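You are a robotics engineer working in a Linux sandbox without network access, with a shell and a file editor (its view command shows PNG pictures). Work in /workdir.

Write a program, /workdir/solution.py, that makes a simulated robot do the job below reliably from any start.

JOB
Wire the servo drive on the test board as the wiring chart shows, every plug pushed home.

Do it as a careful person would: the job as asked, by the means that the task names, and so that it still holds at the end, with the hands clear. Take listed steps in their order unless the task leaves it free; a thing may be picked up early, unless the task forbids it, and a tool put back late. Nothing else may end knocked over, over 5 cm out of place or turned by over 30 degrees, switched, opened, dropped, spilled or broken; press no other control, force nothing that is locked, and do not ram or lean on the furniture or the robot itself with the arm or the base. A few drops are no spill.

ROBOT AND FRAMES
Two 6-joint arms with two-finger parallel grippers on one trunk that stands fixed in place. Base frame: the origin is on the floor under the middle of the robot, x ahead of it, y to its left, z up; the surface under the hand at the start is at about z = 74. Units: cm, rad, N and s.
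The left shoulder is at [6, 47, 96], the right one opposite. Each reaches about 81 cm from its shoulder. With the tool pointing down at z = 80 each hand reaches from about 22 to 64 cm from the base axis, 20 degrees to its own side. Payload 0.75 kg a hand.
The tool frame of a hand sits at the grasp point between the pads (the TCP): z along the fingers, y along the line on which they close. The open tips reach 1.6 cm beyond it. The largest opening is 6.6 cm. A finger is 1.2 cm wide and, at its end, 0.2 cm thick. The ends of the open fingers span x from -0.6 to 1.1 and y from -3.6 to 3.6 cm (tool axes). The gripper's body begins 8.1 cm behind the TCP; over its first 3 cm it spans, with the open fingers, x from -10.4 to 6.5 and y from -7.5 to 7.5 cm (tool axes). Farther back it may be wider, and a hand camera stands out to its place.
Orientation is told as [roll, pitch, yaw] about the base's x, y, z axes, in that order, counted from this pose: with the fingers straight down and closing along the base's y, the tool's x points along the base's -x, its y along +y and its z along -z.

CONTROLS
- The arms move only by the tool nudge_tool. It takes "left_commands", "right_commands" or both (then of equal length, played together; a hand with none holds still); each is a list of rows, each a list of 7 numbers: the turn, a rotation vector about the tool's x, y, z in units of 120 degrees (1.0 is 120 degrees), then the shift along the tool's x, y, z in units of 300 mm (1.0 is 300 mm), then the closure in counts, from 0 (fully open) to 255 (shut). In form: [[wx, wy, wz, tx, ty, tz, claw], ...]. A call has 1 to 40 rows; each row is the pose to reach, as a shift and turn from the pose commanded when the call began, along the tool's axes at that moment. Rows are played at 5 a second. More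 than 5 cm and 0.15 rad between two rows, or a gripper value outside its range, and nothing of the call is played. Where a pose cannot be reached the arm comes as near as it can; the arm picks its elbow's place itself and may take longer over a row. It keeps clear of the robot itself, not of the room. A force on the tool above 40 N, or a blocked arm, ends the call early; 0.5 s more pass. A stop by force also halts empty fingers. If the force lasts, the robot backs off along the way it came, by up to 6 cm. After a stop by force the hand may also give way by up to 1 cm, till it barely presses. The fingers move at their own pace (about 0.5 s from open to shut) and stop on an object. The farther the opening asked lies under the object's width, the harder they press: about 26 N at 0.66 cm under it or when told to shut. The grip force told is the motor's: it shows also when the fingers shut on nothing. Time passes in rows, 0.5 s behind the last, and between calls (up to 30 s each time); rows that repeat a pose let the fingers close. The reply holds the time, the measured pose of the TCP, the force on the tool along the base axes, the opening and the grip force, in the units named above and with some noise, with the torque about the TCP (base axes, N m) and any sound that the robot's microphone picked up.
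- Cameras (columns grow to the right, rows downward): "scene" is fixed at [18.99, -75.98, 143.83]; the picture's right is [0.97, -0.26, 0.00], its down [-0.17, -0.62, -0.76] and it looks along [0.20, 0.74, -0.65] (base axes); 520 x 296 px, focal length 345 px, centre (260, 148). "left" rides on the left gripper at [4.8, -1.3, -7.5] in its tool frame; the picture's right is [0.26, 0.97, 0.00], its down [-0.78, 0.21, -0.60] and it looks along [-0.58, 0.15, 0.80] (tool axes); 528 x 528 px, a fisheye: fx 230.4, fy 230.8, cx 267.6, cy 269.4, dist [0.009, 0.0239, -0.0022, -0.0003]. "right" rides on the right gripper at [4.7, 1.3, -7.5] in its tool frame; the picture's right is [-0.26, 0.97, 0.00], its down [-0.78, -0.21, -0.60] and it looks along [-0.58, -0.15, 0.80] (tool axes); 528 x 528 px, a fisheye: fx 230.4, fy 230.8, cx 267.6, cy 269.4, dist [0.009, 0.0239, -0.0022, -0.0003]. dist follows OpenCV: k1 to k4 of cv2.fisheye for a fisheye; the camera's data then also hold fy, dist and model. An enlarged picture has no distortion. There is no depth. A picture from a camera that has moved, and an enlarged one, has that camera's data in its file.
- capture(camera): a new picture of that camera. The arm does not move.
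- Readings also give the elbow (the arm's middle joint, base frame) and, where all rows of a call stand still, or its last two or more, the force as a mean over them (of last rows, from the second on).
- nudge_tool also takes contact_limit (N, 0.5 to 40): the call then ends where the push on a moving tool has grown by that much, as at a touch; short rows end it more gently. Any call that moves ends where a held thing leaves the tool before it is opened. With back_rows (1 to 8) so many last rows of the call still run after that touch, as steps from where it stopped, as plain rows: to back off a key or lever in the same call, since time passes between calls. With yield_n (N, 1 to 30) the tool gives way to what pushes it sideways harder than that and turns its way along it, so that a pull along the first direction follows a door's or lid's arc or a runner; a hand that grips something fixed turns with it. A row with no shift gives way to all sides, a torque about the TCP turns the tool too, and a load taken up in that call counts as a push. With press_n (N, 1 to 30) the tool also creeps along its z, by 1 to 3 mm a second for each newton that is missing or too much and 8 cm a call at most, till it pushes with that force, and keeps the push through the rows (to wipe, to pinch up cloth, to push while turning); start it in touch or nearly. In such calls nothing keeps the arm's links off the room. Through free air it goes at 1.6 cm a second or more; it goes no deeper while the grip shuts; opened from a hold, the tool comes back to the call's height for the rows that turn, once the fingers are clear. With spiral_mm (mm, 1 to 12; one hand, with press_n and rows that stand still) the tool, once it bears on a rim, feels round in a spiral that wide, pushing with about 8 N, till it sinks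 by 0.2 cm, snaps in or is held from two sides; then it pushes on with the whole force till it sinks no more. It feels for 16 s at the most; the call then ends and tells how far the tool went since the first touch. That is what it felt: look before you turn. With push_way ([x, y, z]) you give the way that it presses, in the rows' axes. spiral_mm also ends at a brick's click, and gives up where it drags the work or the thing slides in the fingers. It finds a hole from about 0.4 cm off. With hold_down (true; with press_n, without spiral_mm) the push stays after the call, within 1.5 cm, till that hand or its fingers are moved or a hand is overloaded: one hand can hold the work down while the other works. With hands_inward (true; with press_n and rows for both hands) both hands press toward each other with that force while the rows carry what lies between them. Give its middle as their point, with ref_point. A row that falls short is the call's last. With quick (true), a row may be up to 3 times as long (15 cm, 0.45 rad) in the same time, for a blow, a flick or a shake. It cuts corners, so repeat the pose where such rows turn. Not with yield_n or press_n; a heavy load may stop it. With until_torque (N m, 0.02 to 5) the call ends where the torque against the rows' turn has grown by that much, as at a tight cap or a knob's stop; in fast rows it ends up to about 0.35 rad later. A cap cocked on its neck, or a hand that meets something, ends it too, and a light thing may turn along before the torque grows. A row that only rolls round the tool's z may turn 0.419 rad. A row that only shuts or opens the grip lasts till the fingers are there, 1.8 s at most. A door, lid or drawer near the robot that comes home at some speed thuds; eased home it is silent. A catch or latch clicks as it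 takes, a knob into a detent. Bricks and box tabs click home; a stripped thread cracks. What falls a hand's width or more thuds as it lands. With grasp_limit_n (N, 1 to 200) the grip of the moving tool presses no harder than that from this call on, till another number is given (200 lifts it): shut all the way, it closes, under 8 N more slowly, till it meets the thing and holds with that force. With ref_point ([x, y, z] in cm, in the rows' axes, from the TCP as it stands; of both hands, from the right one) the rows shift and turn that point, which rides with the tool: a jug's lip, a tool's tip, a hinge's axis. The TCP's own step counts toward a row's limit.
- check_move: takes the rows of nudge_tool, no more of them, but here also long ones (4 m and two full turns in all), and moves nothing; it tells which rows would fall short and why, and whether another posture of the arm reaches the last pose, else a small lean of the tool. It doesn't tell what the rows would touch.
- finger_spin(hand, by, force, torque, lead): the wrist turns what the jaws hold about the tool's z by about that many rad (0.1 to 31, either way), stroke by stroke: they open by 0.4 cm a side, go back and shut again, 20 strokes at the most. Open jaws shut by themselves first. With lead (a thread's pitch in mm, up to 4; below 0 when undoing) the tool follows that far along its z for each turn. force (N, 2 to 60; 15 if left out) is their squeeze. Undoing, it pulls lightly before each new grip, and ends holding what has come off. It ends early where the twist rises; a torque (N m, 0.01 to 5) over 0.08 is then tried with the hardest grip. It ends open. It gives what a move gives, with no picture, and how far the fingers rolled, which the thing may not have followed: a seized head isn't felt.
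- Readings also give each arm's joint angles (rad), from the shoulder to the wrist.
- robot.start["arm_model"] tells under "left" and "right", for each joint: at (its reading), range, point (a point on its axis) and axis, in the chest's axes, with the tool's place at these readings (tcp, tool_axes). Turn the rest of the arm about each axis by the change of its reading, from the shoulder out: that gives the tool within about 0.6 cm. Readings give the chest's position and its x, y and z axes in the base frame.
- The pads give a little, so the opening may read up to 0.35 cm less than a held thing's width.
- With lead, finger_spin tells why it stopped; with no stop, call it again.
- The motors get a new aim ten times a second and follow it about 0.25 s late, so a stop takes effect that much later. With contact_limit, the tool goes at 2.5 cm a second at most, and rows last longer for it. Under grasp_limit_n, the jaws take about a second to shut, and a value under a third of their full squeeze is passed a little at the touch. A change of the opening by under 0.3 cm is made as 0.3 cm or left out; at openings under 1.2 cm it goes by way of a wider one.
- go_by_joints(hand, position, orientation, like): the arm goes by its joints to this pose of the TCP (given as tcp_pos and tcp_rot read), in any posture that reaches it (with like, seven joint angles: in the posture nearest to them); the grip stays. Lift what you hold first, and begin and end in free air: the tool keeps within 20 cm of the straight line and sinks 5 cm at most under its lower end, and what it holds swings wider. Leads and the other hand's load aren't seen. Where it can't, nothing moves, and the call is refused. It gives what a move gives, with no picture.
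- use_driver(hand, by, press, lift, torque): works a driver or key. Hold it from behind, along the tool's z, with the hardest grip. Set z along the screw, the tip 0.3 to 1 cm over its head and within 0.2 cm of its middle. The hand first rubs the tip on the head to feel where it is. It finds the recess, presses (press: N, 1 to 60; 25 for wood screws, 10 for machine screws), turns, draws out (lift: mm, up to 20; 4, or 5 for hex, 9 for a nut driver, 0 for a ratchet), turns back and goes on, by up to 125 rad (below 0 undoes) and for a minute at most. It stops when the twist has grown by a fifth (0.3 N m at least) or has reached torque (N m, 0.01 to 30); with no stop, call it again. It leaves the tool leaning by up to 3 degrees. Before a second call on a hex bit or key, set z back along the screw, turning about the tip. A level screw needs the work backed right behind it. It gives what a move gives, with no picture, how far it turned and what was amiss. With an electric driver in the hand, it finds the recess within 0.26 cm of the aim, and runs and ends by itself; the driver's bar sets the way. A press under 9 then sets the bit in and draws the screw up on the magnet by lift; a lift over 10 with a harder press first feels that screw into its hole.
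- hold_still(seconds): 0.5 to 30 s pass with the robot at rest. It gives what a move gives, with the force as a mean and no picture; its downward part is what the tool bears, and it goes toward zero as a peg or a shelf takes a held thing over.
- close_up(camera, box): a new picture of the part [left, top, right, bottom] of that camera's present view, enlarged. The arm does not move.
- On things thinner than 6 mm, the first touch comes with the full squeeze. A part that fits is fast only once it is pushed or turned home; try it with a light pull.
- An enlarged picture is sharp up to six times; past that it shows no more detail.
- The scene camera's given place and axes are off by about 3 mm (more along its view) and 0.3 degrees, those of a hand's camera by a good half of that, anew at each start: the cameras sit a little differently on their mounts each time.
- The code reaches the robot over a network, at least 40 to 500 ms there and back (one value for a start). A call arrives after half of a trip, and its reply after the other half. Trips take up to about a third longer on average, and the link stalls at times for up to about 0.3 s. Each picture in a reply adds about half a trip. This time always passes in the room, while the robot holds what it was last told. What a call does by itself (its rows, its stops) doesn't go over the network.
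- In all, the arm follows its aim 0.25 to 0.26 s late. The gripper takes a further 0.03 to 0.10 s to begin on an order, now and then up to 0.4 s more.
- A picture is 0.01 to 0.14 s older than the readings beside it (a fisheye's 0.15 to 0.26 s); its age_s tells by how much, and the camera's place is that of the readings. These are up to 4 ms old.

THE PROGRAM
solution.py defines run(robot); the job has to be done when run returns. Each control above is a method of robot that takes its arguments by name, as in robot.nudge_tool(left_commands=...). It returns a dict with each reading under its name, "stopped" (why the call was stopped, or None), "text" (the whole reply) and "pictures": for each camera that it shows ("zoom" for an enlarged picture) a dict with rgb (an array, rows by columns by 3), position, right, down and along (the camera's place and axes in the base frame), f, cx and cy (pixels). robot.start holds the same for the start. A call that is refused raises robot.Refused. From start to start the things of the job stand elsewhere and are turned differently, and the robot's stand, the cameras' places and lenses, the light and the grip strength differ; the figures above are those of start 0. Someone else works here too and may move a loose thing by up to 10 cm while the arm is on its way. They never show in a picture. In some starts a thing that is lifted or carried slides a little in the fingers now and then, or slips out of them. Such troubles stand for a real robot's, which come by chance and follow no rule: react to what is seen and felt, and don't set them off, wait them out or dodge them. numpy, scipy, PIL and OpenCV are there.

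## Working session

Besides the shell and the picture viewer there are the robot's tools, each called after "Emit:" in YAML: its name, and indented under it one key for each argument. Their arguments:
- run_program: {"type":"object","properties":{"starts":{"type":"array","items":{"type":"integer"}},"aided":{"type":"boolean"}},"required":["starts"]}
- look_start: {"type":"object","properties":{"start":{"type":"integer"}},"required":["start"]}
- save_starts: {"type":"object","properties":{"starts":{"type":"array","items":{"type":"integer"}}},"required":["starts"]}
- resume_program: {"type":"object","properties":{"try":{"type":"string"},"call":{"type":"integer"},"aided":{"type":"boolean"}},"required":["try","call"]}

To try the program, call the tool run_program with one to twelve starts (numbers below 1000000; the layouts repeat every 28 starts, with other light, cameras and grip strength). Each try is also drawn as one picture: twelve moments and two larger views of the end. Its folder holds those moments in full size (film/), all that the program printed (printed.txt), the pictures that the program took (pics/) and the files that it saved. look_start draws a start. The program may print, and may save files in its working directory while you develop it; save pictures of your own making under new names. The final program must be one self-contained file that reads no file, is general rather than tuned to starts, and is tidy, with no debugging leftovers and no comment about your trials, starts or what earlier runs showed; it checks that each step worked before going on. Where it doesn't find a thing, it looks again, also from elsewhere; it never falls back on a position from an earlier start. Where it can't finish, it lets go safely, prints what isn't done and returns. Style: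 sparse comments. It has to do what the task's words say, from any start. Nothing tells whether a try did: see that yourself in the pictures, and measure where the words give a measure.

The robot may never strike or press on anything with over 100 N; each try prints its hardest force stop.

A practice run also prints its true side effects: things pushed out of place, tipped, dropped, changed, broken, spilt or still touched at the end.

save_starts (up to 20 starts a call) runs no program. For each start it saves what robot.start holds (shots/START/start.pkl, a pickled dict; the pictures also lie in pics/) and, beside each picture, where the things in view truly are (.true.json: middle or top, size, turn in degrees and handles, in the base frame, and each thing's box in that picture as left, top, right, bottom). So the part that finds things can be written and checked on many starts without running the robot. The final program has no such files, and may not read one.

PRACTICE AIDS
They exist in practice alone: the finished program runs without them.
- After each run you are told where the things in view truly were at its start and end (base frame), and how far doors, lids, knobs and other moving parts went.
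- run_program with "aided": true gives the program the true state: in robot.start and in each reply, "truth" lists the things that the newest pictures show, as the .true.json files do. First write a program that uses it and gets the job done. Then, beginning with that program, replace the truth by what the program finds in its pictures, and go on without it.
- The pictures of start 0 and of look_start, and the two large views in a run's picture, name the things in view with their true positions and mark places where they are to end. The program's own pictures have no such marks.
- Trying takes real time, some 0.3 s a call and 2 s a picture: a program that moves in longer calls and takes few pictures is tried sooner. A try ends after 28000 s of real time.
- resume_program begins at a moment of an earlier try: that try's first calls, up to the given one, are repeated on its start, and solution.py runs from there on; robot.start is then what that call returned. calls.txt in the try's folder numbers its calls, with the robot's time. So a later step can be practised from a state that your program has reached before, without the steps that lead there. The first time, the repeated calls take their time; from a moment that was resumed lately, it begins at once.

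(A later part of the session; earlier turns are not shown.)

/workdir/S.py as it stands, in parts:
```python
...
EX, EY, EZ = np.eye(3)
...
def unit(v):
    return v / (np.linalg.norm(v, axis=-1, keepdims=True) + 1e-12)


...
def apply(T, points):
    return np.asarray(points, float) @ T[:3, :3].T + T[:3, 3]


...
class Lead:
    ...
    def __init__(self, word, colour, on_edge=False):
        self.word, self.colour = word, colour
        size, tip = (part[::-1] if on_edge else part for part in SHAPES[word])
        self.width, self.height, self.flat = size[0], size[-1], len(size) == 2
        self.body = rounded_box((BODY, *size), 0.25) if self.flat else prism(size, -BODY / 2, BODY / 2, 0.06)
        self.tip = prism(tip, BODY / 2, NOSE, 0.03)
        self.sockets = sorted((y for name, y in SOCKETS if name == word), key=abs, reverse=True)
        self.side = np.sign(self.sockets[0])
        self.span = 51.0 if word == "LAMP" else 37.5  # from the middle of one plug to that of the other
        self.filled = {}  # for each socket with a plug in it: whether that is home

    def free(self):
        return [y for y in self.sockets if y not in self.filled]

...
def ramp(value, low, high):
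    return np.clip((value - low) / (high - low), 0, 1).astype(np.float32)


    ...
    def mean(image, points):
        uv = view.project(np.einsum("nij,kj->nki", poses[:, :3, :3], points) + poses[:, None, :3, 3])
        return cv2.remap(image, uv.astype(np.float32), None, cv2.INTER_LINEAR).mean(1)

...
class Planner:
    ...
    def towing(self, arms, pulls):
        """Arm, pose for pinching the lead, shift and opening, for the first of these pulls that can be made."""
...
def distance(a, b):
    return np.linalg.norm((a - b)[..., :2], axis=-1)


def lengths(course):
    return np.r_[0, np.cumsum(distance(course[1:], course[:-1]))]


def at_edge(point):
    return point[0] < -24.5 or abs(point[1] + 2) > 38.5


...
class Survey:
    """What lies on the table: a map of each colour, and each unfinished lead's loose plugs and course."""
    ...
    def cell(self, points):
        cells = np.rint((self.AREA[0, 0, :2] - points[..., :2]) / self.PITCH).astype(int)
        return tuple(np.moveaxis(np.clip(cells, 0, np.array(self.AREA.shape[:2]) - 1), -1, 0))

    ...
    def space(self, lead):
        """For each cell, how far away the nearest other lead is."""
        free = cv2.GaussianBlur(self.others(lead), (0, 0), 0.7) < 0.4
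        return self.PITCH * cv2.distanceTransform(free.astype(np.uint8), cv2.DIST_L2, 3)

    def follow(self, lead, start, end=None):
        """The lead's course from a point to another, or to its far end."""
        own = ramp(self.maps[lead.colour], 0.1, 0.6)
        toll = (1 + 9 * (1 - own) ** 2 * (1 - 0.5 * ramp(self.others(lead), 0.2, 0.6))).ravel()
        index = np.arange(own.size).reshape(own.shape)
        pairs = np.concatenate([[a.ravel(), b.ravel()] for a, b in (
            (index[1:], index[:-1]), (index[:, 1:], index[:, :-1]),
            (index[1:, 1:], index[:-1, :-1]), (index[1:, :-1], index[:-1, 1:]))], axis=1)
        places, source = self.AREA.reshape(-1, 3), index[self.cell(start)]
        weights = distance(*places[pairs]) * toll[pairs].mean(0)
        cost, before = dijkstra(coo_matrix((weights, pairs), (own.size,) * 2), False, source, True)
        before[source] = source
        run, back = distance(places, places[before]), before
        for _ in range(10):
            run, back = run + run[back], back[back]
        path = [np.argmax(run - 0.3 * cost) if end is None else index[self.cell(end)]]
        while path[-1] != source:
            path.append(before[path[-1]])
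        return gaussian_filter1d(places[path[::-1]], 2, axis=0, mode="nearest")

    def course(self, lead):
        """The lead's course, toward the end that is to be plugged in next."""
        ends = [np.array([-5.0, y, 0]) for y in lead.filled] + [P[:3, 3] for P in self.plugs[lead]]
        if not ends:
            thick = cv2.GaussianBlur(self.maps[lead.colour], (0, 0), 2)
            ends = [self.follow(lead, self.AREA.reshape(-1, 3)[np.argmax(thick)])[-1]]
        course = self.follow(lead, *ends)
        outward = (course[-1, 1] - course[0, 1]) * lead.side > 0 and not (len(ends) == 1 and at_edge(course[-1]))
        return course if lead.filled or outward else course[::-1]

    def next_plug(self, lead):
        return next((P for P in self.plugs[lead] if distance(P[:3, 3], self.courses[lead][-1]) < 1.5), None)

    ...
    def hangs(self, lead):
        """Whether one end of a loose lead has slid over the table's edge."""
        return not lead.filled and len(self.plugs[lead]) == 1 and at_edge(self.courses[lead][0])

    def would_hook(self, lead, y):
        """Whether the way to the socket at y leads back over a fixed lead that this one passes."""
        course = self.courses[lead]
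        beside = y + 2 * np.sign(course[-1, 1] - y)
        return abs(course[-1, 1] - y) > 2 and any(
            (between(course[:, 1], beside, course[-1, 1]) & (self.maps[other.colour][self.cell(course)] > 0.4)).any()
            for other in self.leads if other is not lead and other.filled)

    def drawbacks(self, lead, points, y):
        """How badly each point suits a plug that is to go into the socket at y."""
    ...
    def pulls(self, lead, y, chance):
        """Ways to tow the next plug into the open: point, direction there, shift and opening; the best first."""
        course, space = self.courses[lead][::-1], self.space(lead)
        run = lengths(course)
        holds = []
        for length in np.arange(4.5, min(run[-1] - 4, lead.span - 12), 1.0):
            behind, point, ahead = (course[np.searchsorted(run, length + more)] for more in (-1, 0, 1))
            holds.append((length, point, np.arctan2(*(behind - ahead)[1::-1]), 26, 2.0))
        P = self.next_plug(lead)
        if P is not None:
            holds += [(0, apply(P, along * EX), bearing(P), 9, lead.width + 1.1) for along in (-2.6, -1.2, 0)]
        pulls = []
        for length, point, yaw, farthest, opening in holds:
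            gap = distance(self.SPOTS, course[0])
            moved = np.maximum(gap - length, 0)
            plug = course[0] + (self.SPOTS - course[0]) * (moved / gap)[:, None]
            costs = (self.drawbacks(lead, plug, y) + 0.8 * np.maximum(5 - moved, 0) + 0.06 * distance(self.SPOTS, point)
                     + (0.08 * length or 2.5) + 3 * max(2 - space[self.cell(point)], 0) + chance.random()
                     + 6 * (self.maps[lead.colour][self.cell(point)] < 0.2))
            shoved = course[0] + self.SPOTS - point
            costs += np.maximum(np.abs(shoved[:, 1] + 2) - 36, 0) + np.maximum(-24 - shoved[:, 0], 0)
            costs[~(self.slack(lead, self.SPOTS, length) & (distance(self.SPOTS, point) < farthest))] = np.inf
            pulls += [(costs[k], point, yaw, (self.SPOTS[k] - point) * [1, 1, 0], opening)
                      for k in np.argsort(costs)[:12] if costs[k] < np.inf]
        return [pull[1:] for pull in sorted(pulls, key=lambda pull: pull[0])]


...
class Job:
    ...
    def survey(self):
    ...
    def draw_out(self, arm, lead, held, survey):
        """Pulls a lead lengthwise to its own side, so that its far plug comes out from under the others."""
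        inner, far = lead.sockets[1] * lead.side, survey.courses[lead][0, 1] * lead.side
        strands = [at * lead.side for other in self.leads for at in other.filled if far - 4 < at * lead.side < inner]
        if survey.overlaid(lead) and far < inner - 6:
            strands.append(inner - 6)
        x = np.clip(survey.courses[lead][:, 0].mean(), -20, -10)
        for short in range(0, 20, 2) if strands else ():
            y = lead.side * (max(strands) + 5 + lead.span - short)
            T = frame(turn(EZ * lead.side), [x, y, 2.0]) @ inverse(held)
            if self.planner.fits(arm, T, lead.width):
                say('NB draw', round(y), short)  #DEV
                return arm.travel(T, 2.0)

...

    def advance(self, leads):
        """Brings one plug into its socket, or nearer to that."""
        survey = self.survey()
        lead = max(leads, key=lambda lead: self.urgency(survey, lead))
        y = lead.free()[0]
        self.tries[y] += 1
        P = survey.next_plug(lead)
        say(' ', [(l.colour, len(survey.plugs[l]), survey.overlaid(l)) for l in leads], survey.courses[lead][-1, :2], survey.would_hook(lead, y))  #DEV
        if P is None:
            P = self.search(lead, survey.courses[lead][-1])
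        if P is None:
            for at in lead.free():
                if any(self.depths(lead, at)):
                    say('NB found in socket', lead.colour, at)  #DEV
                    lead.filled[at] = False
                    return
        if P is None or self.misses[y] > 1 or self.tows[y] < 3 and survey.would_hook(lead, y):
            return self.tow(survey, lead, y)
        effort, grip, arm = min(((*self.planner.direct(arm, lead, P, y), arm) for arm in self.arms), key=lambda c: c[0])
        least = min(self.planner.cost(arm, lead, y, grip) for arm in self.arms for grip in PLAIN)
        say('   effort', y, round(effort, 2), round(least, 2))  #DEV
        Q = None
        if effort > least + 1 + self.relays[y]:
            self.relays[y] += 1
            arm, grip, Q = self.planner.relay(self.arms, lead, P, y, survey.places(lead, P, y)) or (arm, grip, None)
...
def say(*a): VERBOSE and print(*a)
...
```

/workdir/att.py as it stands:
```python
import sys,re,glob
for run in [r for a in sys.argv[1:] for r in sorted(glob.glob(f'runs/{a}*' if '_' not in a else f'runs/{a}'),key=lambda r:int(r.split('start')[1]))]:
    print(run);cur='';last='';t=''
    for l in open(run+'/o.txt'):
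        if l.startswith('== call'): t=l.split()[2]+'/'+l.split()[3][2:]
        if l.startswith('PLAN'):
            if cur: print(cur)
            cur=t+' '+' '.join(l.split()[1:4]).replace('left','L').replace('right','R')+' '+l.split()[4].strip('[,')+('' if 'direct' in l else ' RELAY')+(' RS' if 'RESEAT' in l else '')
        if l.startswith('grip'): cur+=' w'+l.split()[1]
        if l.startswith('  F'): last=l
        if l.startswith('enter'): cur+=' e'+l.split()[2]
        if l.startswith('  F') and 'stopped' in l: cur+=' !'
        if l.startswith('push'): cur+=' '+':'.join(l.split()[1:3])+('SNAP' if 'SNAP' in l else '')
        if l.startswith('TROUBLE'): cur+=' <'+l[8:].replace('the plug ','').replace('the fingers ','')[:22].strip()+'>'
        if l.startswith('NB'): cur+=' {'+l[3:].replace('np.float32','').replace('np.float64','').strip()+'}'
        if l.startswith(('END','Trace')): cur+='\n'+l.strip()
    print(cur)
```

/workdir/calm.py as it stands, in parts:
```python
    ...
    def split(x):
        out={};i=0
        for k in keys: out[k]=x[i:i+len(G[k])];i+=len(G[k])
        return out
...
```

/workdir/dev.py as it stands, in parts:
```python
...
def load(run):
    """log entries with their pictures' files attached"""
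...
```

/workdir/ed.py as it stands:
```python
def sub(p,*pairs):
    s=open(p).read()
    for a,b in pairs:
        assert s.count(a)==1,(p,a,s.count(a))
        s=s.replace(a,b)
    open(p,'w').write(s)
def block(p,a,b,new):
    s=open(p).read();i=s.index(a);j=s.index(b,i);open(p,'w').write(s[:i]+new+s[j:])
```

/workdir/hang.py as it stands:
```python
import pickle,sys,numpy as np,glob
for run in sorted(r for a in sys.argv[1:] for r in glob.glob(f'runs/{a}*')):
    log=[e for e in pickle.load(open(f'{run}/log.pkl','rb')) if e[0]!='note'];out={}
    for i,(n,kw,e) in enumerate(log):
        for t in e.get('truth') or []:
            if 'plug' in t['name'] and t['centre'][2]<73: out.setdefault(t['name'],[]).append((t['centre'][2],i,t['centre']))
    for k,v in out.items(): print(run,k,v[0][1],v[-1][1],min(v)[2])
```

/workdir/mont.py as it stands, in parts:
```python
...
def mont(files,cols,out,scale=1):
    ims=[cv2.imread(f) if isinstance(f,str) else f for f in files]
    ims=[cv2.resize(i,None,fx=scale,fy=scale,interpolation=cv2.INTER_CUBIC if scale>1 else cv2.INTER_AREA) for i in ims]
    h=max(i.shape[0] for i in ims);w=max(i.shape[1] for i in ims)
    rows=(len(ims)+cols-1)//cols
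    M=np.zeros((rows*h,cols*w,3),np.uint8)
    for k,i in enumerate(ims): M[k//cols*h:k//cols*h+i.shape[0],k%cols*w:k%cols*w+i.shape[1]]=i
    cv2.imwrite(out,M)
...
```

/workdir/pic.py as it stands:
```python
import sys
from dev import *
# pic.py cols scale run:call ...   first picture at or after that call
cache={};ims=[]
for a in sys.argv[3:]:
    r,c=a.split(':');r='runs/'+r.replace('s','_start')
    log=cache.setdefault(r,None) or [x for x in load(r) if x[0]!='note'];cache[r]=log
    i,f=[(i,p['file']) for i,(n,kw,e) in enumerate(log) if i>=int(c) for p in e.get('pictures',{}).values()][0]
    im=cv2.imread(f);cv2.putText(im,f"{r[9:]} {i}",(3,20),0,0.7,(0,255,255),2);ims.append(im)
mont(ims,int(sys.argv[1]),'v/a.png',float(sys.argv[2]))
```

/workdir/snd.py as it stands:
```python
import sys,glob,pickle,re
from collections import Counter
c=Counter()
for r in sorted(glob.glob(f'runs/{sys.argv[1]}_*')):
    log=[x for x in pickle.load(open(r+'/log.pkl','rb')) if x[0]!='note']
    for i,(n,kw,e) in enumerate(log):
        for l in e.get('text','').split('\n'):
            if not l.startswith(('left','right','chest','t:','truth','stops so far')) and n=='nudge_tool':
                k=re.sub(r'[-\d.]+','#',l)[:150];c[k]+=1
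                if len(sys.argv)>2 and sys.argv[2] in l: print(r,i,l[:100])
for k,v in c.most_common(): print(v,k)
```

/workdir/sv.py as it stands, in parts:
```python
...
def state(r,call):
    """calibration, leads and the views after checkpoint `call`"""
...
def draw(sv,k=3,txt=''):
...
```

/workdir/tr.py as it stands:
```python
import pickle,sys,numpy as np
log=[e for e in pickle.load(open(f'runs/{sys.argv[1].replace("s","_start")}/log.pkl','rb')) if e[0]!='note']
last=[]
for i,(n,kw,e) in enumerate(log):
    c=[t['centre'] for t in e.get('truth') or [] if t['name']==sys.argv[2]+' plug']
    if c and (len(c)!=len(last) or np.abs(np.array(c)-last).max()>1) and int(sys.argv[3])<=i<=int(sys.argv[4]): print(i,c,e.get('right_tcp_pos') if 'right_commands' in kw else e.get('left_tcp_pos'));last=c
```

```bash
cd /workdir && cat > at2.sh <<'E'
# attempts that were not plain successes
python3 att.py "$@" | sed 's/ {beside [a-z]* [0-9]*}//g' | grep -vE "^[0-9/]+ [a-z]+ [-0-9.]+ [LR] [0-9.]+( \{room\})? w[0-9.]+( \{draw [-0-9 ]*\})? e[0-9.]+ [0-9]+:[0-9.]+SNAP$" | cut -c1-150
E
sh at2.sh 026; grep -l Traceback runs/026*/o.txt; python3 hang.py 026; python3 dp.py 026 | head -4; python3 snd.py 026 | cut -c1-80
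```

```text
runs/026_start15
139/248 yellow 4.6 L 0.5 {room} <another lead lies over>
168/298 yellow 4.6 L TOW w0.0
188/333 yellow 4.6 L 0.5 <another lead lies over>
211/370 yellow 4.6 L TOW w0.28
388/653 green -4.6 R 0.4 w1.47 e0.48 18:1.09SNAP {search [(0.43)]}
428/716 red -35.53 R 0.5 <another lead lies over> {search [(0.4)]}
451/758 red -35.53 R TOW w0.24
END t=953 calls 582
runs/026_start18
131/234 green -4.6 R 0.5 {room} <is not where it was se>
162/282 green -4.6 R 0.5 w1.48 e-0.07 e0.41 21:1.05SNAP
291/478 blue -19.12 R 0.5 <another lead lies over>
316/520 blue -19.12 R TOW w0.23
336/554 blue -19.12 R 0.72 <another lead lies over>
363/597 blue -19.12 R TOW w0.23
383/630 blue -19.12 R 0.3 w1.46 {draw -47 0} e0.33 21:1.04SNAP {search []}
421/699 blue -9.2 R TOW w0.0 <the cord is out of rea> <the cord is out of rea> <the cord is out of rea>
556/888 red 0.0 R 0.4 RELAY w1.46
581/926 red 0.0 R 0.5 w1.46 e0.32 18:0.9SNAP <the cord is out of rea> <the cord is out of rea> <the cord is out of rea> <the cord is out of rea> <the 
END t=1281 calls 827
runs/026_start19
59/111 black 9.2 L 0.5 w2.12 <another lead has come>
94/161 black 9.2 L TOW w0.29
377/576 red -35.53 R 0.5 RELAY w1.42
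434/672 red 0.0 R 0.15 RELAY w1.46
END t=802 calls 529
runs/026_start20
137/223 yellow 20.87 R 0.6 RELAY w1.5
312/473 green -4.6 R 0.5 w1.45 e0.44 21:1.0SNAP {search [(0.62)]}
353/532 red -35.53 R 0.5 <another lead lies over> {search [(0.55)]}
376/569 red -35.53 R TOW w0.26 {search []} <the cord is out of rea> {search []} <the cord is out of rea> {search []} <the cord is out of rea> {search 
897/1240 yellow 4.6 L 0.5 RS w1.5 24:0.93
915/1265 yellow 4.6 L 0.72 RS
END t=1306 calls 955
runs/026_start21
62/118 yellow 20.87 L 0.5 <another lead lies over>
85/154 yellow 20.87 L TOW w0.25
105/190 black 9.2 L 0.5 w2.11 e0.38 ! 37:1.18SNAP
217/353 blue -19.12 R 0.4 <another lead lies over>
240/388 blue -19.12 R TOW w0.29
333/534 red -35.53 R 0.5 w1.46 {draw -51 0} e0.42 18:1.01SNAP {search [(0.99)]}
375/597 red 0.0 L 0.5 w1.46 <another lead has come>
414/654 red 0.0 R TOW w0.25
END t=893 calls 577
runs/026_start23
144/282 yellow 4.6 L 0.5 <another lead lies over>
167/324 yellow 4.6 L TOW w0.27
222/426 black 25.87 L 0.5 <another lead lies over>
245/467 black 25.87 L TOW w0.24
304/571 black 9.2 L 0.5 {room} w2.09 e0.47 ! 37:0.92
351/648 black 9.2 L 0.5 RS w2.09 0:0.76SNAP
400/731 red -35.53 R 0.5 <another lead lies over>
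425/773 red -35.53 R TOW w0.48
445/808 green -4.6 R 0.4 w1.46 e0.34 ! 21:0.84SNAP
END t=1042 calls 586
runs/026_start24
332/509 red -35.53 R 0.5 RELAY w1.46
END t=697 calls 461
runs/026_start25
100/171 yellow 20.87 R 0.6 RELAY <another lead lies over>
123/204 yellow 20.87 R TOW w0.29
311/474 green -27.09 R 0.5 w1.44 <another lead has come>
348/524 green -27.09 R TOW w0.22
478/720 red 0.0 R 0.15 RELAY w1.44
END t=846 calls 573
runs/026_start26
98/207 yellow 20.87 L 0.5 <another lead lies over>
121/252 yellow 20.87 L TOW w0.23
END t=921 calls 488
runs/026_start27
173/299 red -35.53 R 0.5 w1.46 {draw -35 0} e-0.12 e-0.17 e0.44 24:0.91SNAP
303/502 yellow 4.6 R TOW w0.22
END t=747 calls 466
runs/026_start20 red plug 391 955 [26.8, 54.9, 0.8]
-0.1 4 push after [ 0.    6.25 12.5  18.75 25.  ] before [-0.4, -0.2]
[(-0.1, 'yell', 'F24', 25.0, False), (-0.1, 'blac', 'F37', -7.0, True), (-0.2, 'blac', 'grip', 0, False), (-0.1, 'gree', 'F21', -10.0, True)]
0.0 93 push after [ 8. 14. 16. 20. 27.] before [-0.5, -0.4, -0.3, -0.2, -0.1]
green [0.06 0.12 0.14 0.16 0.17 0.18 0.18 0.18 0.19 0.2  0.2  0.2  0.2  0.21
97 heard: snap
3 stopped in row # (left hand): the force on the tool passed its limit at # N (t
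2 stopped in row # (right hand): the force on the tool passed its limit at # N (
1 heard: thud, thud
```

```bash
cd /workdir && awk '/== call 353/,/== call 4[2-9]/' runs/026_start20/o.txt | cut -c1-170 | head -24; python3 tr.py 026s20 red 300 400; awk '/== call 383/,/== call 4[6-9]/' runs/026_start18/o.txt | grep -E "PLAN|\[\(|grip|TROU" | cut -c1-170; python3 tr.py 026s18 blue 383 450; cat > caps.py <<'E'
import sys,pickle
log=[x for x in pickle.load(open('runs/'+sys.argv[1].replace('s','_start')+'/log.pkl','rb')) if x[0]!='note']
print(' '.join(f"{i}{log[i][1]['camera'][0]}" for i in range(int(sys.argv[2]),int(sys.argv[3])) if log[i][0]=='capture'))
E
python3 caps.py 026s20 353 400; python3 caps.py 026s18 291 460
```

```text
== call 353 t=532 cpu=67 home 8
  [('red', 1, 0)] [-13.97 -20.54] False
NB search [np.float32(0.62)]
   effort -35.53 0.15 0.15
PLAN red -35.53 right [0.5, 0, 0, -0.55, 1.3, 0.0] direct
close [-0.33 -0.07 -0.02 -0.   -0.01  0.01] [np.float32(0.58)]
  along -0.55 [0.32 0.22 0.19] True
  along -0.1 [0.27 0.21 0.17] True
  along -1.0 [0.33 0.26 0.19] True
  along 0.35 [0.2  0.22 0.15] True
TROUBLE another lead lies over the plug 
== call 376 t=569 cpu=70 home 8
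  [('red', 1, 0)] [-13.97 -20.54] False
NB search [np.float32(0.55)]
PLAN red -35.53 right [TOW direct [-15.34  -7.57] 1.57 [-6.22 22.58] end [-13.97 -20.54]
grip 0.26 None 0.20000000000000018 0.99998283
== call 394 t=604 cpu=72 home 8
  [('red', 0, 0)] [-1.88  3.11] False
NB search []
examine red -35.53 None [ 0.09  0.    0.01 -0.    0.   -0.  ] 0.0 1 T[-18.95  91.4  -77.39] -52 90
examine red -35.53 None [ 0.  0. -0.  0.  0.  0.] 0.0 1 T[-18.96  91.4  -77.39] -51 90
examine red -35.53 None [ 0.01 -0.    0.   -0.    0.    0.  ] 0.0 1 T[-18.96  91.4  -77.39] -51 90
examine red 0.0 None [-0.01  0.   -0.   -0.   -0.   -0.  ] 0.0 1 T[-18.96  55.87 -77.39] -51 90
examine red 0.0 None [ 0.  0. -0.  0.  0.  0.] 0.0 1 T[-18.96  55.87 -77.39] -51 90
300 [[26.4, 31.0, 74.8], [32.6, -21.0, 74.8]] None
391 [[26.0, 40.3, 58.1], [27.1, 2.0, 74.8]] [25.6, 13.53, 75.46]
392 [[25.6, 39.8, 51.1], [25.7, 8.9, 74.8]] [25.29, 13.66, 75.56]
393 [[25.4, 39.8, 34.5], [25.9, 25.4, 75.0]] [25.29, 13.69, 84.34]
394 [[29.3, 36.3, 0.8], [26.8, 54.9, 0.8]] [40.04, 35.43, 100.15]
398 [[26.6, 54.4, 0.8]] None
  [('red', 2, 0), ('blue', 2, 0)] [ -8.83 -23.32] False
PLAN blue -19.12 right [0.3, 0.13, 0, -0.55, 0.9, 0.0] direct
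grip 1.46 None
  [('red', 2, 0), ('blue', 0, 0)] [ -0.62 -32.27] False
PLAN blue -9.2 right [TOW direct [ -4.52 -32.35] -0.65 [-13.48  21.35] end [ -0.62 -32.27]
grip 0.0 None -0.5999999999999999 1.0076295
  [('red', 2, 0), ('blue', 1, 0)] [ -2.22 -17.58] False
TROUBLE the cord is out of reach 
383 [[40.2, 3.9, 74.8], [34.0, -24.3, 80.5]] [39.9, 34.57, 100.25]
384 [[42.2, 4.2, 74.8], [38.1, -29.6, 74.8]] [40.24, -35.68, 100.17]
402 [[42.1, 3.5, 74.8], [40.9, -29.4, 81.2]] [41.4, -29.65, 82.52]
404 [[46.0, -22.6, 75.2], [39.6, -50.5, 80.2]] [39.51, -50.38, 81.38]
405 [[45.8, -24.9, 75.3], [37.1, -53.5, 80.1]] [37.09, -53.42, 81.42]
406 [[46.1, -23.7, 75.2], [41.4, -25.6, 81.2]] [41.58, -26.02, 82.27]
407 [[46.0, -23.8, 75.2], [42.8, -25.5, 78.3]] [42.85, -25.95, 79.33]
410 [[46.0, -23.8, 75.2], [44.4, -25.6, 78.2]] [44.46, -25.98, 79.16]
416 [[46.1, -23.8, 75.2], [45.7, -25.5, 78.2]] [45.74, -25.84, 79.22]
355r 357l 359l 361r 363r 365r 367r 371l 375r 378l 380l 382r 384r 386r 388r 396r 398l
293r 295l 298l 301r 304r 307r 311l 315r 318l 321l 324r 327r 330r 338r 340l 343l 346r 349r 352r 354r 358l 362r 365l 368l 371r 374r 377r 385r 387l 390l 393r 396r 399r 403r 408r 423r 425l 428l 431r 434r 437r 439r 442r 445r 448r 456r 458l
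```

```bash
cd /workdir && python3 pic.py 4 0.72 026s20:367 026s20:378 026s20:382 026s18:301 026s18:307 026s18:349 026s18:393 026s18:403 026s18:431 026s18:437 026s18:448 026s18:463
```

```text
(no output)
```

View /workdir/v/a.png

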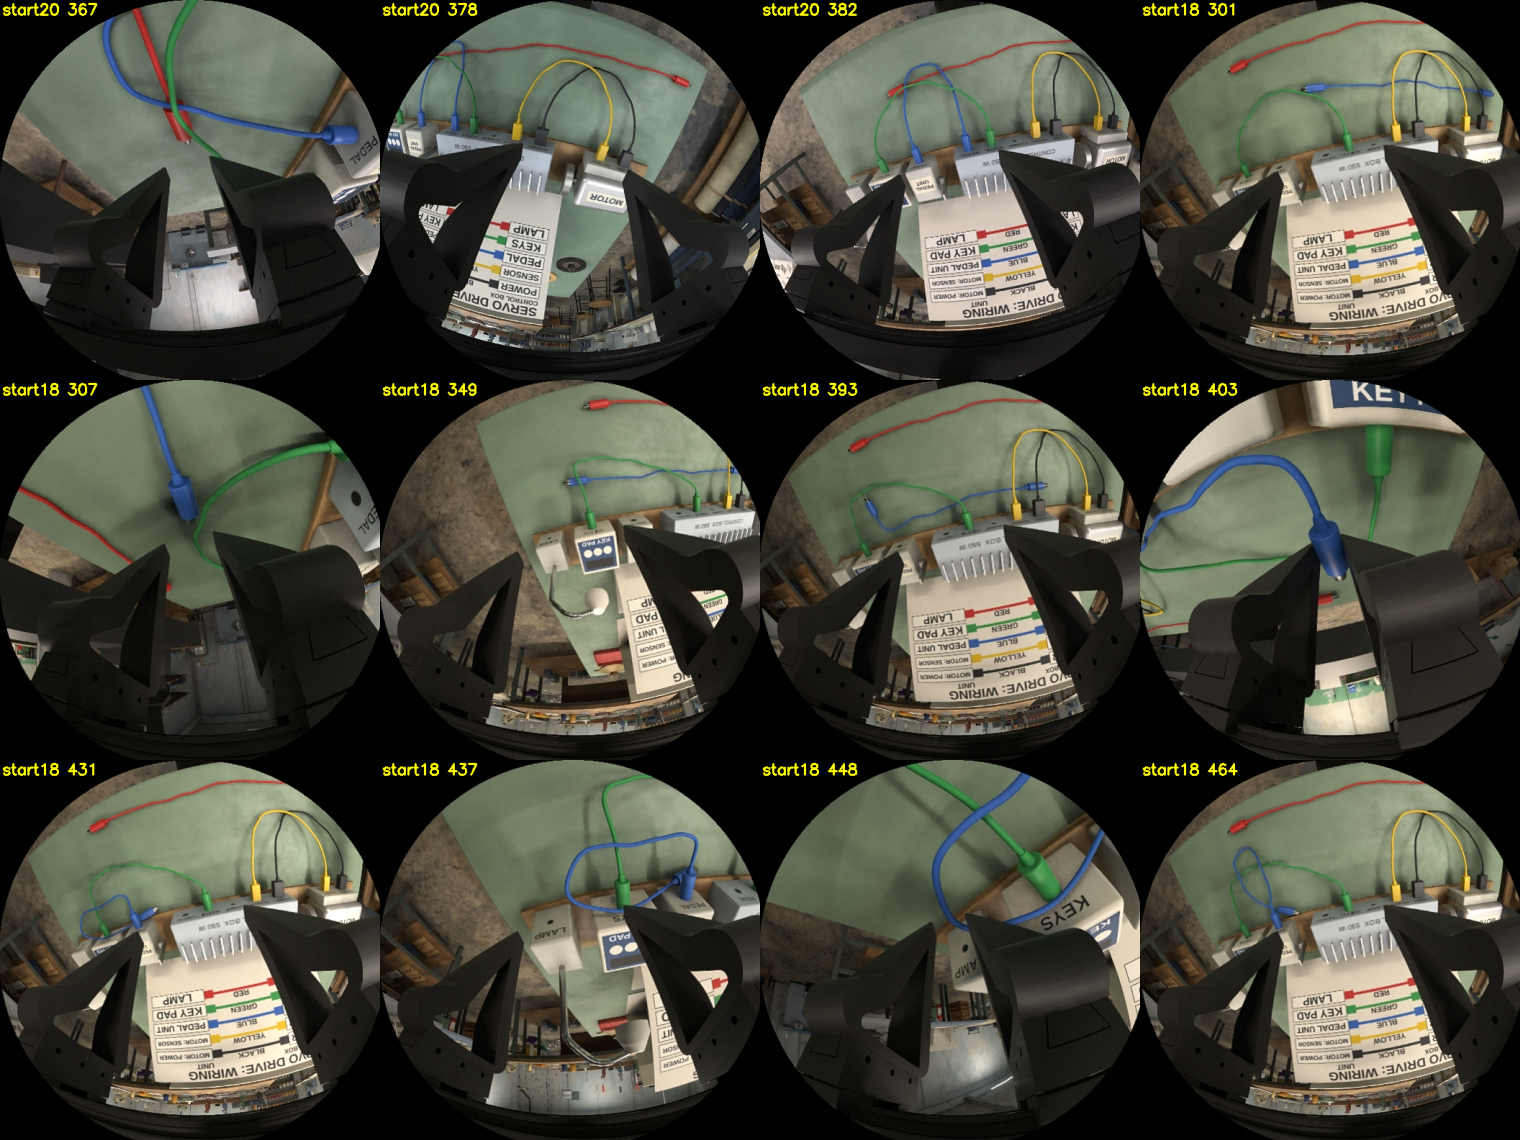

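```bash
cd /workdir && python3 - <<'E'
from ed import *
block('src/f_survey.py','''        pulls = []
        for length, point''','''            costs[~(self.slack''','''        pulls = []
        for length, point, yaw, farthest, opening in holds:
            gap, shifts = distance(self.SPOTS, course[0]), (self.SPOTS - point) * [1, 1, 0]
            trailed = (self.SPOTS - course[0]) * np.maximum(1 - length / gap, 0)[:, None]
            # The cords are stiff: an end that the hand moves toward is shoved ahead.
            shoved = shifts @ unit(course[0] - point) > 0.3 * distance(self.SPOTS, point)
            plug = course[0] + np.where(shoved[:, None], shifts, trailed)
            way = unit(course[-1] - point) * (not lead.filled)
            tail = course[-1] + np.maximum(shifts @ way, 0)[:, None] * way
            costs = (self.drawbacks(lead, plug, y) + 0.8 * np.maximum(5 - distance(plug, course[0]), 0)
                     + 2 * overhang(plug) + 2 * overhang(tail) + 0.06 * distance(self.SPOTS, point)
                     + (0.08 * length or 2.5) + 0.3 * length * shoved + 3 * max(2 - space[self.cell(point)], 0)
                     + 6 * (self.maps[lead.colour][self.cell(point)] < 0.2) + chance.random())
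''')
sub('src/f_survey.py',("""            pulls += [(costs[k], point, yaw, (self.SPOTS[k] - point) * [1, 1, 0], opening)
                      for k in np.argsort(costs)[:12] if costs[k] < np.inf]""","""            pulls += [(costs[k], point, yaw, shifts[k], opening) for k in np.argsort(costs)[:12] if costs[k] < np.inf]"""),
("""def at_edge(point):
    return point[0] < -24.5 or abs(point[1] + 2) > 38.5
""",'''def overhang(points):
    """How far points lie outside the safe part of the table."""
    return np.maximum(np.abs(points[..., 1] + 2) - 36, 0) + np.maximum(-22.5 - points[..., 0], 0)
'''),("at_edge(course[-1])","overhang(course[-1]) > 2"),("at_edge(self.courses[lead][0])","overhang(self.courses[lead][0]) > 2"),
("""    def follow(self, lead, start, end=None):
        \"\"\"The lead's course from a point to another, or to its far end.\"\"\"
        own = ramp(self.maps[lead.colour], 0.1, 0.6)
""","""    def follow(self, lead, start, end=None, allowed=True):
        \"\"\"The lead's course from a point to another, or to its far end.\"\"\"
        own = ramp(self.maps[lead.colour], 0.1, 0.6) * allowed
"""),
("""        course = self.follow(lead, *ends)
""","""        course = self.follow(lead, *ends)
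        if len(ends) == 2 and lengths(course)[-1] < 0.4 * lead.span:
            # The lead lies in a closed loop, which is followed from the plug's rear.
            loop = self.follow(lead, apply(self.plugs[lead][-1], -4 * EX), allowed=distance(self.AREA, ends[1]) > 3.5)
            course = np.r_[loop[::-1], np.linspace(loop[0], [*ends[1][:2], loop[0, 2]], 16)[1:]]
"""))
sub('src/d_plugs.py',("        self.side = np.sign(self.sockets[0])\n",""),
("    def free(self):",'''    @property
    def side(self):
        """Toward which side the end lies that is plugged in first."""
        return np.sign(self.sockets[0] - self.sockets[1])

    def free(self):'''))
sub('src/f_survey.py',("    def next_plug(self, lead):",'''    def swap_ends(self, lead):
        lead.sockets.reverse()
        self.courses[lead] = self.courses[lead][::-1]

    def next_plug(self, lead):'''))
sub('src/g_job.py',("""    def advance(self, leads):""","""    def blocked(self, survey, lead):
        y = lead.free()[0]
        return self.misses[y] > 1 or self.tows[y] < 3 and survey.would_hook(lead, y)

    def advance(self, leads):"""),
("""        y = lead.free()[0]
        self.tries[y] += 1
""","""        if not lead.filled and self.tows[lead.sockets[0]] and self.blocked(survey, lead):
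            survey.swap_ends(lead)
            if survey.next_plug(lead) is None or self.blocked(survey, lead):
                survey.swap_ends(lead)
            say('NB swap', lead.sockets[0])  #DEV
        y = lead.free()[0]
        self.tries[y] += 1
"""),("        if P is None or self.misses[y] > 1 or self.tows[y] < 3 and survey.would_hook(lead, y):","        if P is None or self.blocked(survey, lead):"),
("x = np.clip(survey.courses[lead][:, 0].mean(), -20, -10)","x = np.clip(survey.courses[lead][:, 0].mean() - 2, -20, -13)"))
E
python3 build.py devlog.py; sed -n '40,60p' sv.py; cat > tw.py <<'E'
import S,sys,time,re
from sv import *
class R:
    Refused=KeyError;start=pickle.load(open('shots/22/start.pkl','rb'))
job=S.Job(R);ims=[]
for a in sys.argv[1:]:
    r,c,col=a.split(':');cal,leads,vs=state(r,int(c));job.cal.x=cal.x;job.leads[:]=leads
    hi=[v for v in vs[:5] if v.T[2,3]>25];hi=hi[-4:];sv=S.Survey(hi,hi,leads);lead=[l for l in leads if l.colour==col][0];y=lead.free()[0]
    im,px=draw(sv,2,a)
    for seed in range(3):
        plan=job.planner.towing(job.arms,sv.pulls(lead,y,np.random.default_rng(seed)))
        if plan: p=S.apply(plan[1],1.6*S.EZ);cv2.arrowedLine(im,tuple(map(int,px(p))),tuple(map(int,px(p+plan[2]))),(255,0,255),1)
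    ims.append(im)
mont(ims,2,'v/a.png',1.0)
E
python3 tw.py 026s20:376:red 026s18:316:blue 026s18:363:blue 026s18:454:blue 026s15:168:yellow 026s15:451:red 026s21:85:yellow 026s21:240:blue 026s25:123:yellow 026s26:121:yellow
```

```text
        r,c=a.split(':');cal,leads,vs=state(r,int(c));t=time.time();sv=S.Survey(vs[:4],vs[:4],leads)
        under=' '.join(f'{l.colour[:3]}<{o.colour[:3]}' for l in sv.courses for o in sv.courses if o is not l and sv.lies_under(l,o))
        ims.append(draw(sv,3,f'{a} {under} {time.time()-t:.1f}s')[0])
    mont(ims,2,'v/a.png')
```

View /workdir/v/a.png

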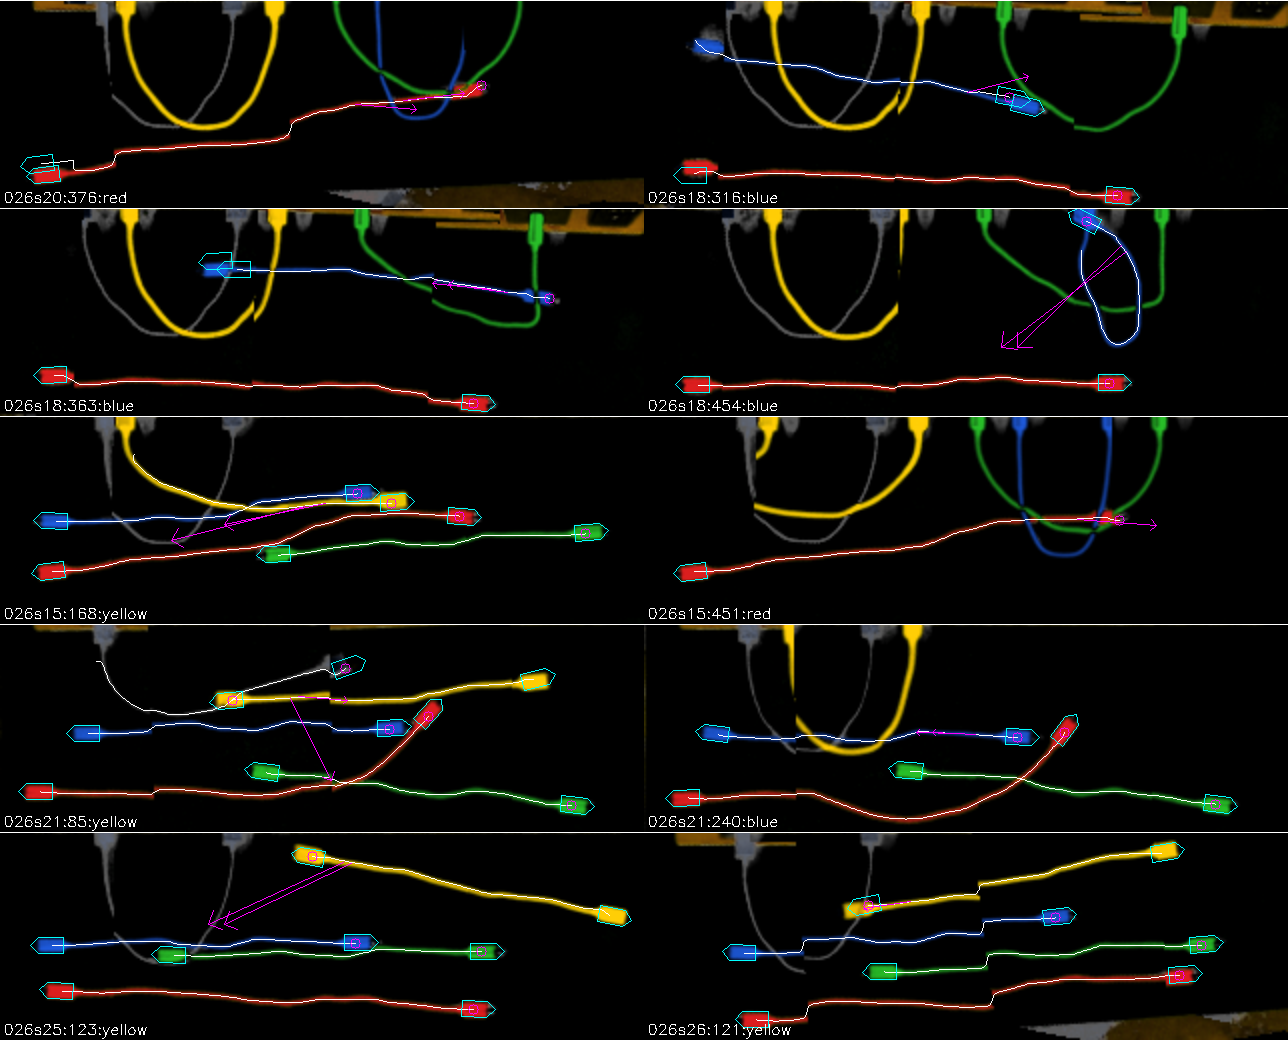

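```bash
cd /workdir && wc -l src/*.py && ls runs | tail -15 && cat devlog.py && cat build.py
```

```text
  389 src/a_core.py
  242 src/b_arm.py
   70 src/c_outline.py
  212 src/d_plugs.py
   31 src/e_chart.py
  132 src/f_plan.py
  202 src/f_survey.py
  574 src/g_job.py
 1852 total
024_start27
025_start16
025_start18
025_start22
025_start23
026_start15
026_start18
026_start19
026_start20
026_start21
026_start23
026_start24
026_start25
026_start26
026_start27
import pickle,traceback,time
class Logged:
    def __init__(s,robot):
        s.r=robot;s.Refused=robot.Refused;s.start=robot.start;s.log=[];s.n=0;s.t=0;s.add('start',{},robot.start)
    def add(s,name,kw,r):
        e={k:v for k,v in r.items() if k not in('pictures','arm_model')}
        e['pictures']={c:{k:v for k,v in p.items() if k!='rgb'} for c,p in r.get('pictures',{}).items()}
        s.log.append((name,kw,e));s.t=r.get('t',s.t)
    def __getattr__(s,name):
        def f(**kw):
            r=getattr(s.r,name)(**kw);s.n+=1;s.add(name,kw,r);return r
        return f
    def save(s): pickle.dump(s.log,open('log.pkl','wb'))
OUT=open('o.txt','w');LOG=None;POINTS={}
def say(*a): print(*a,file=OUT,flush=True)
def note(**kw): LOG.log.append(('note',kw,{}))
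def extra(a): return [l for l in a.reply['text'].split('\n') if not l.startswith(('left','right','chest','t:','truth','stops so far'))]
def true(a,lead,hole):
    tr=[t for t in a.reply.get('truth') or [] if t['name']==lead.colour+' plug']
    if not tr: return ''
    B=inverse(a.cal.board());t=min(tr,key=lambda t:np.linalg.norm(apply(B,t['centre'])-hole))
    return f"T{apply(B,t['centre'])-hole*[0,1,0]+[2.5,0,0]} {t['yaw']+90-np.degrees(a.cal.x[3]):.0f} {t['tilt']}"
CAP=1500
def checkpoint(job):
    if LOG.t>CAP: return False
    a=job.arms[0];a.play([a.aim])
    POINTS[LOG.n]=dict(x=job.cal.x.copy(),P=job.cal.P.copy(),arms=[{k:v for k,v in vars(a).items() if k in('aim','aim_known','goal','farthest','claw','way','gains')} for a in job.arms],
        leads=[(l.word,l.colour,dict(l.filled)) for l in job.leads],job={k:pickle.loads(pickle.dumps(v)) for k,v in vars(job).items() if k in('tries','misses','tows','relays','turns','reseats','chance')})
    pickle.dump(POINTS,open('points.pkl','wb'));say(f'== call {LOG.n} t={LOG.t:.0f} cpu={time.process_time():.0f} home {sum(sum(l.filled.values()) for l in job.leads)}');note(point=POINTS[LOG.n]);return True
def resume(job):
    st=pickle.loads(base64.b64decode(STATE));job.cal.x,job.cal.P=st['x'],st['P'];vars(job).update(st['job'])
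    for a,s in zip(job.arms,st['arms']): vars(a).update(s)
    for w,c,h in st['leads']: job.leads.append(Lead(w,c));job.leads[-1].filled=h
np.set_printoptions(precision=2,suppress=True,linewidth=200)
main=run
def run(robot):
    global LOG
    LOG=Logged(robot)
    if 'STATE' in globals(): Job.prepare=resume
    try: main(LOG)
    except Exception: say(traceback.format_exc());raise
    finally: say(f'END t={LOG.t:.0f} calls {LOG.n}');LOG.save()
import sys,glob,re
def core(dev):
    s='\n\n'.join(open(f).read() for f in sorted(glob.glob('src/*.py')))
    s=s.replace('@WORDS@',open('words.txt').read())
    return s if dev else ''.join(l for l in s.splitlines(True) if '#DEV' not in l)
if __name__=='__main__':
    open('S.py','w').write(core(True)+'\ndef say(*a): VERBOSE and print(*a)\ndef note(**k): pass\nVERBOSE=True\n')
    s=core(len(sys.argv)>1)
    for f in sys.argv[1:]: s+='\n\n'+open(f).read()
    open('solution.py','w').write(s)
```

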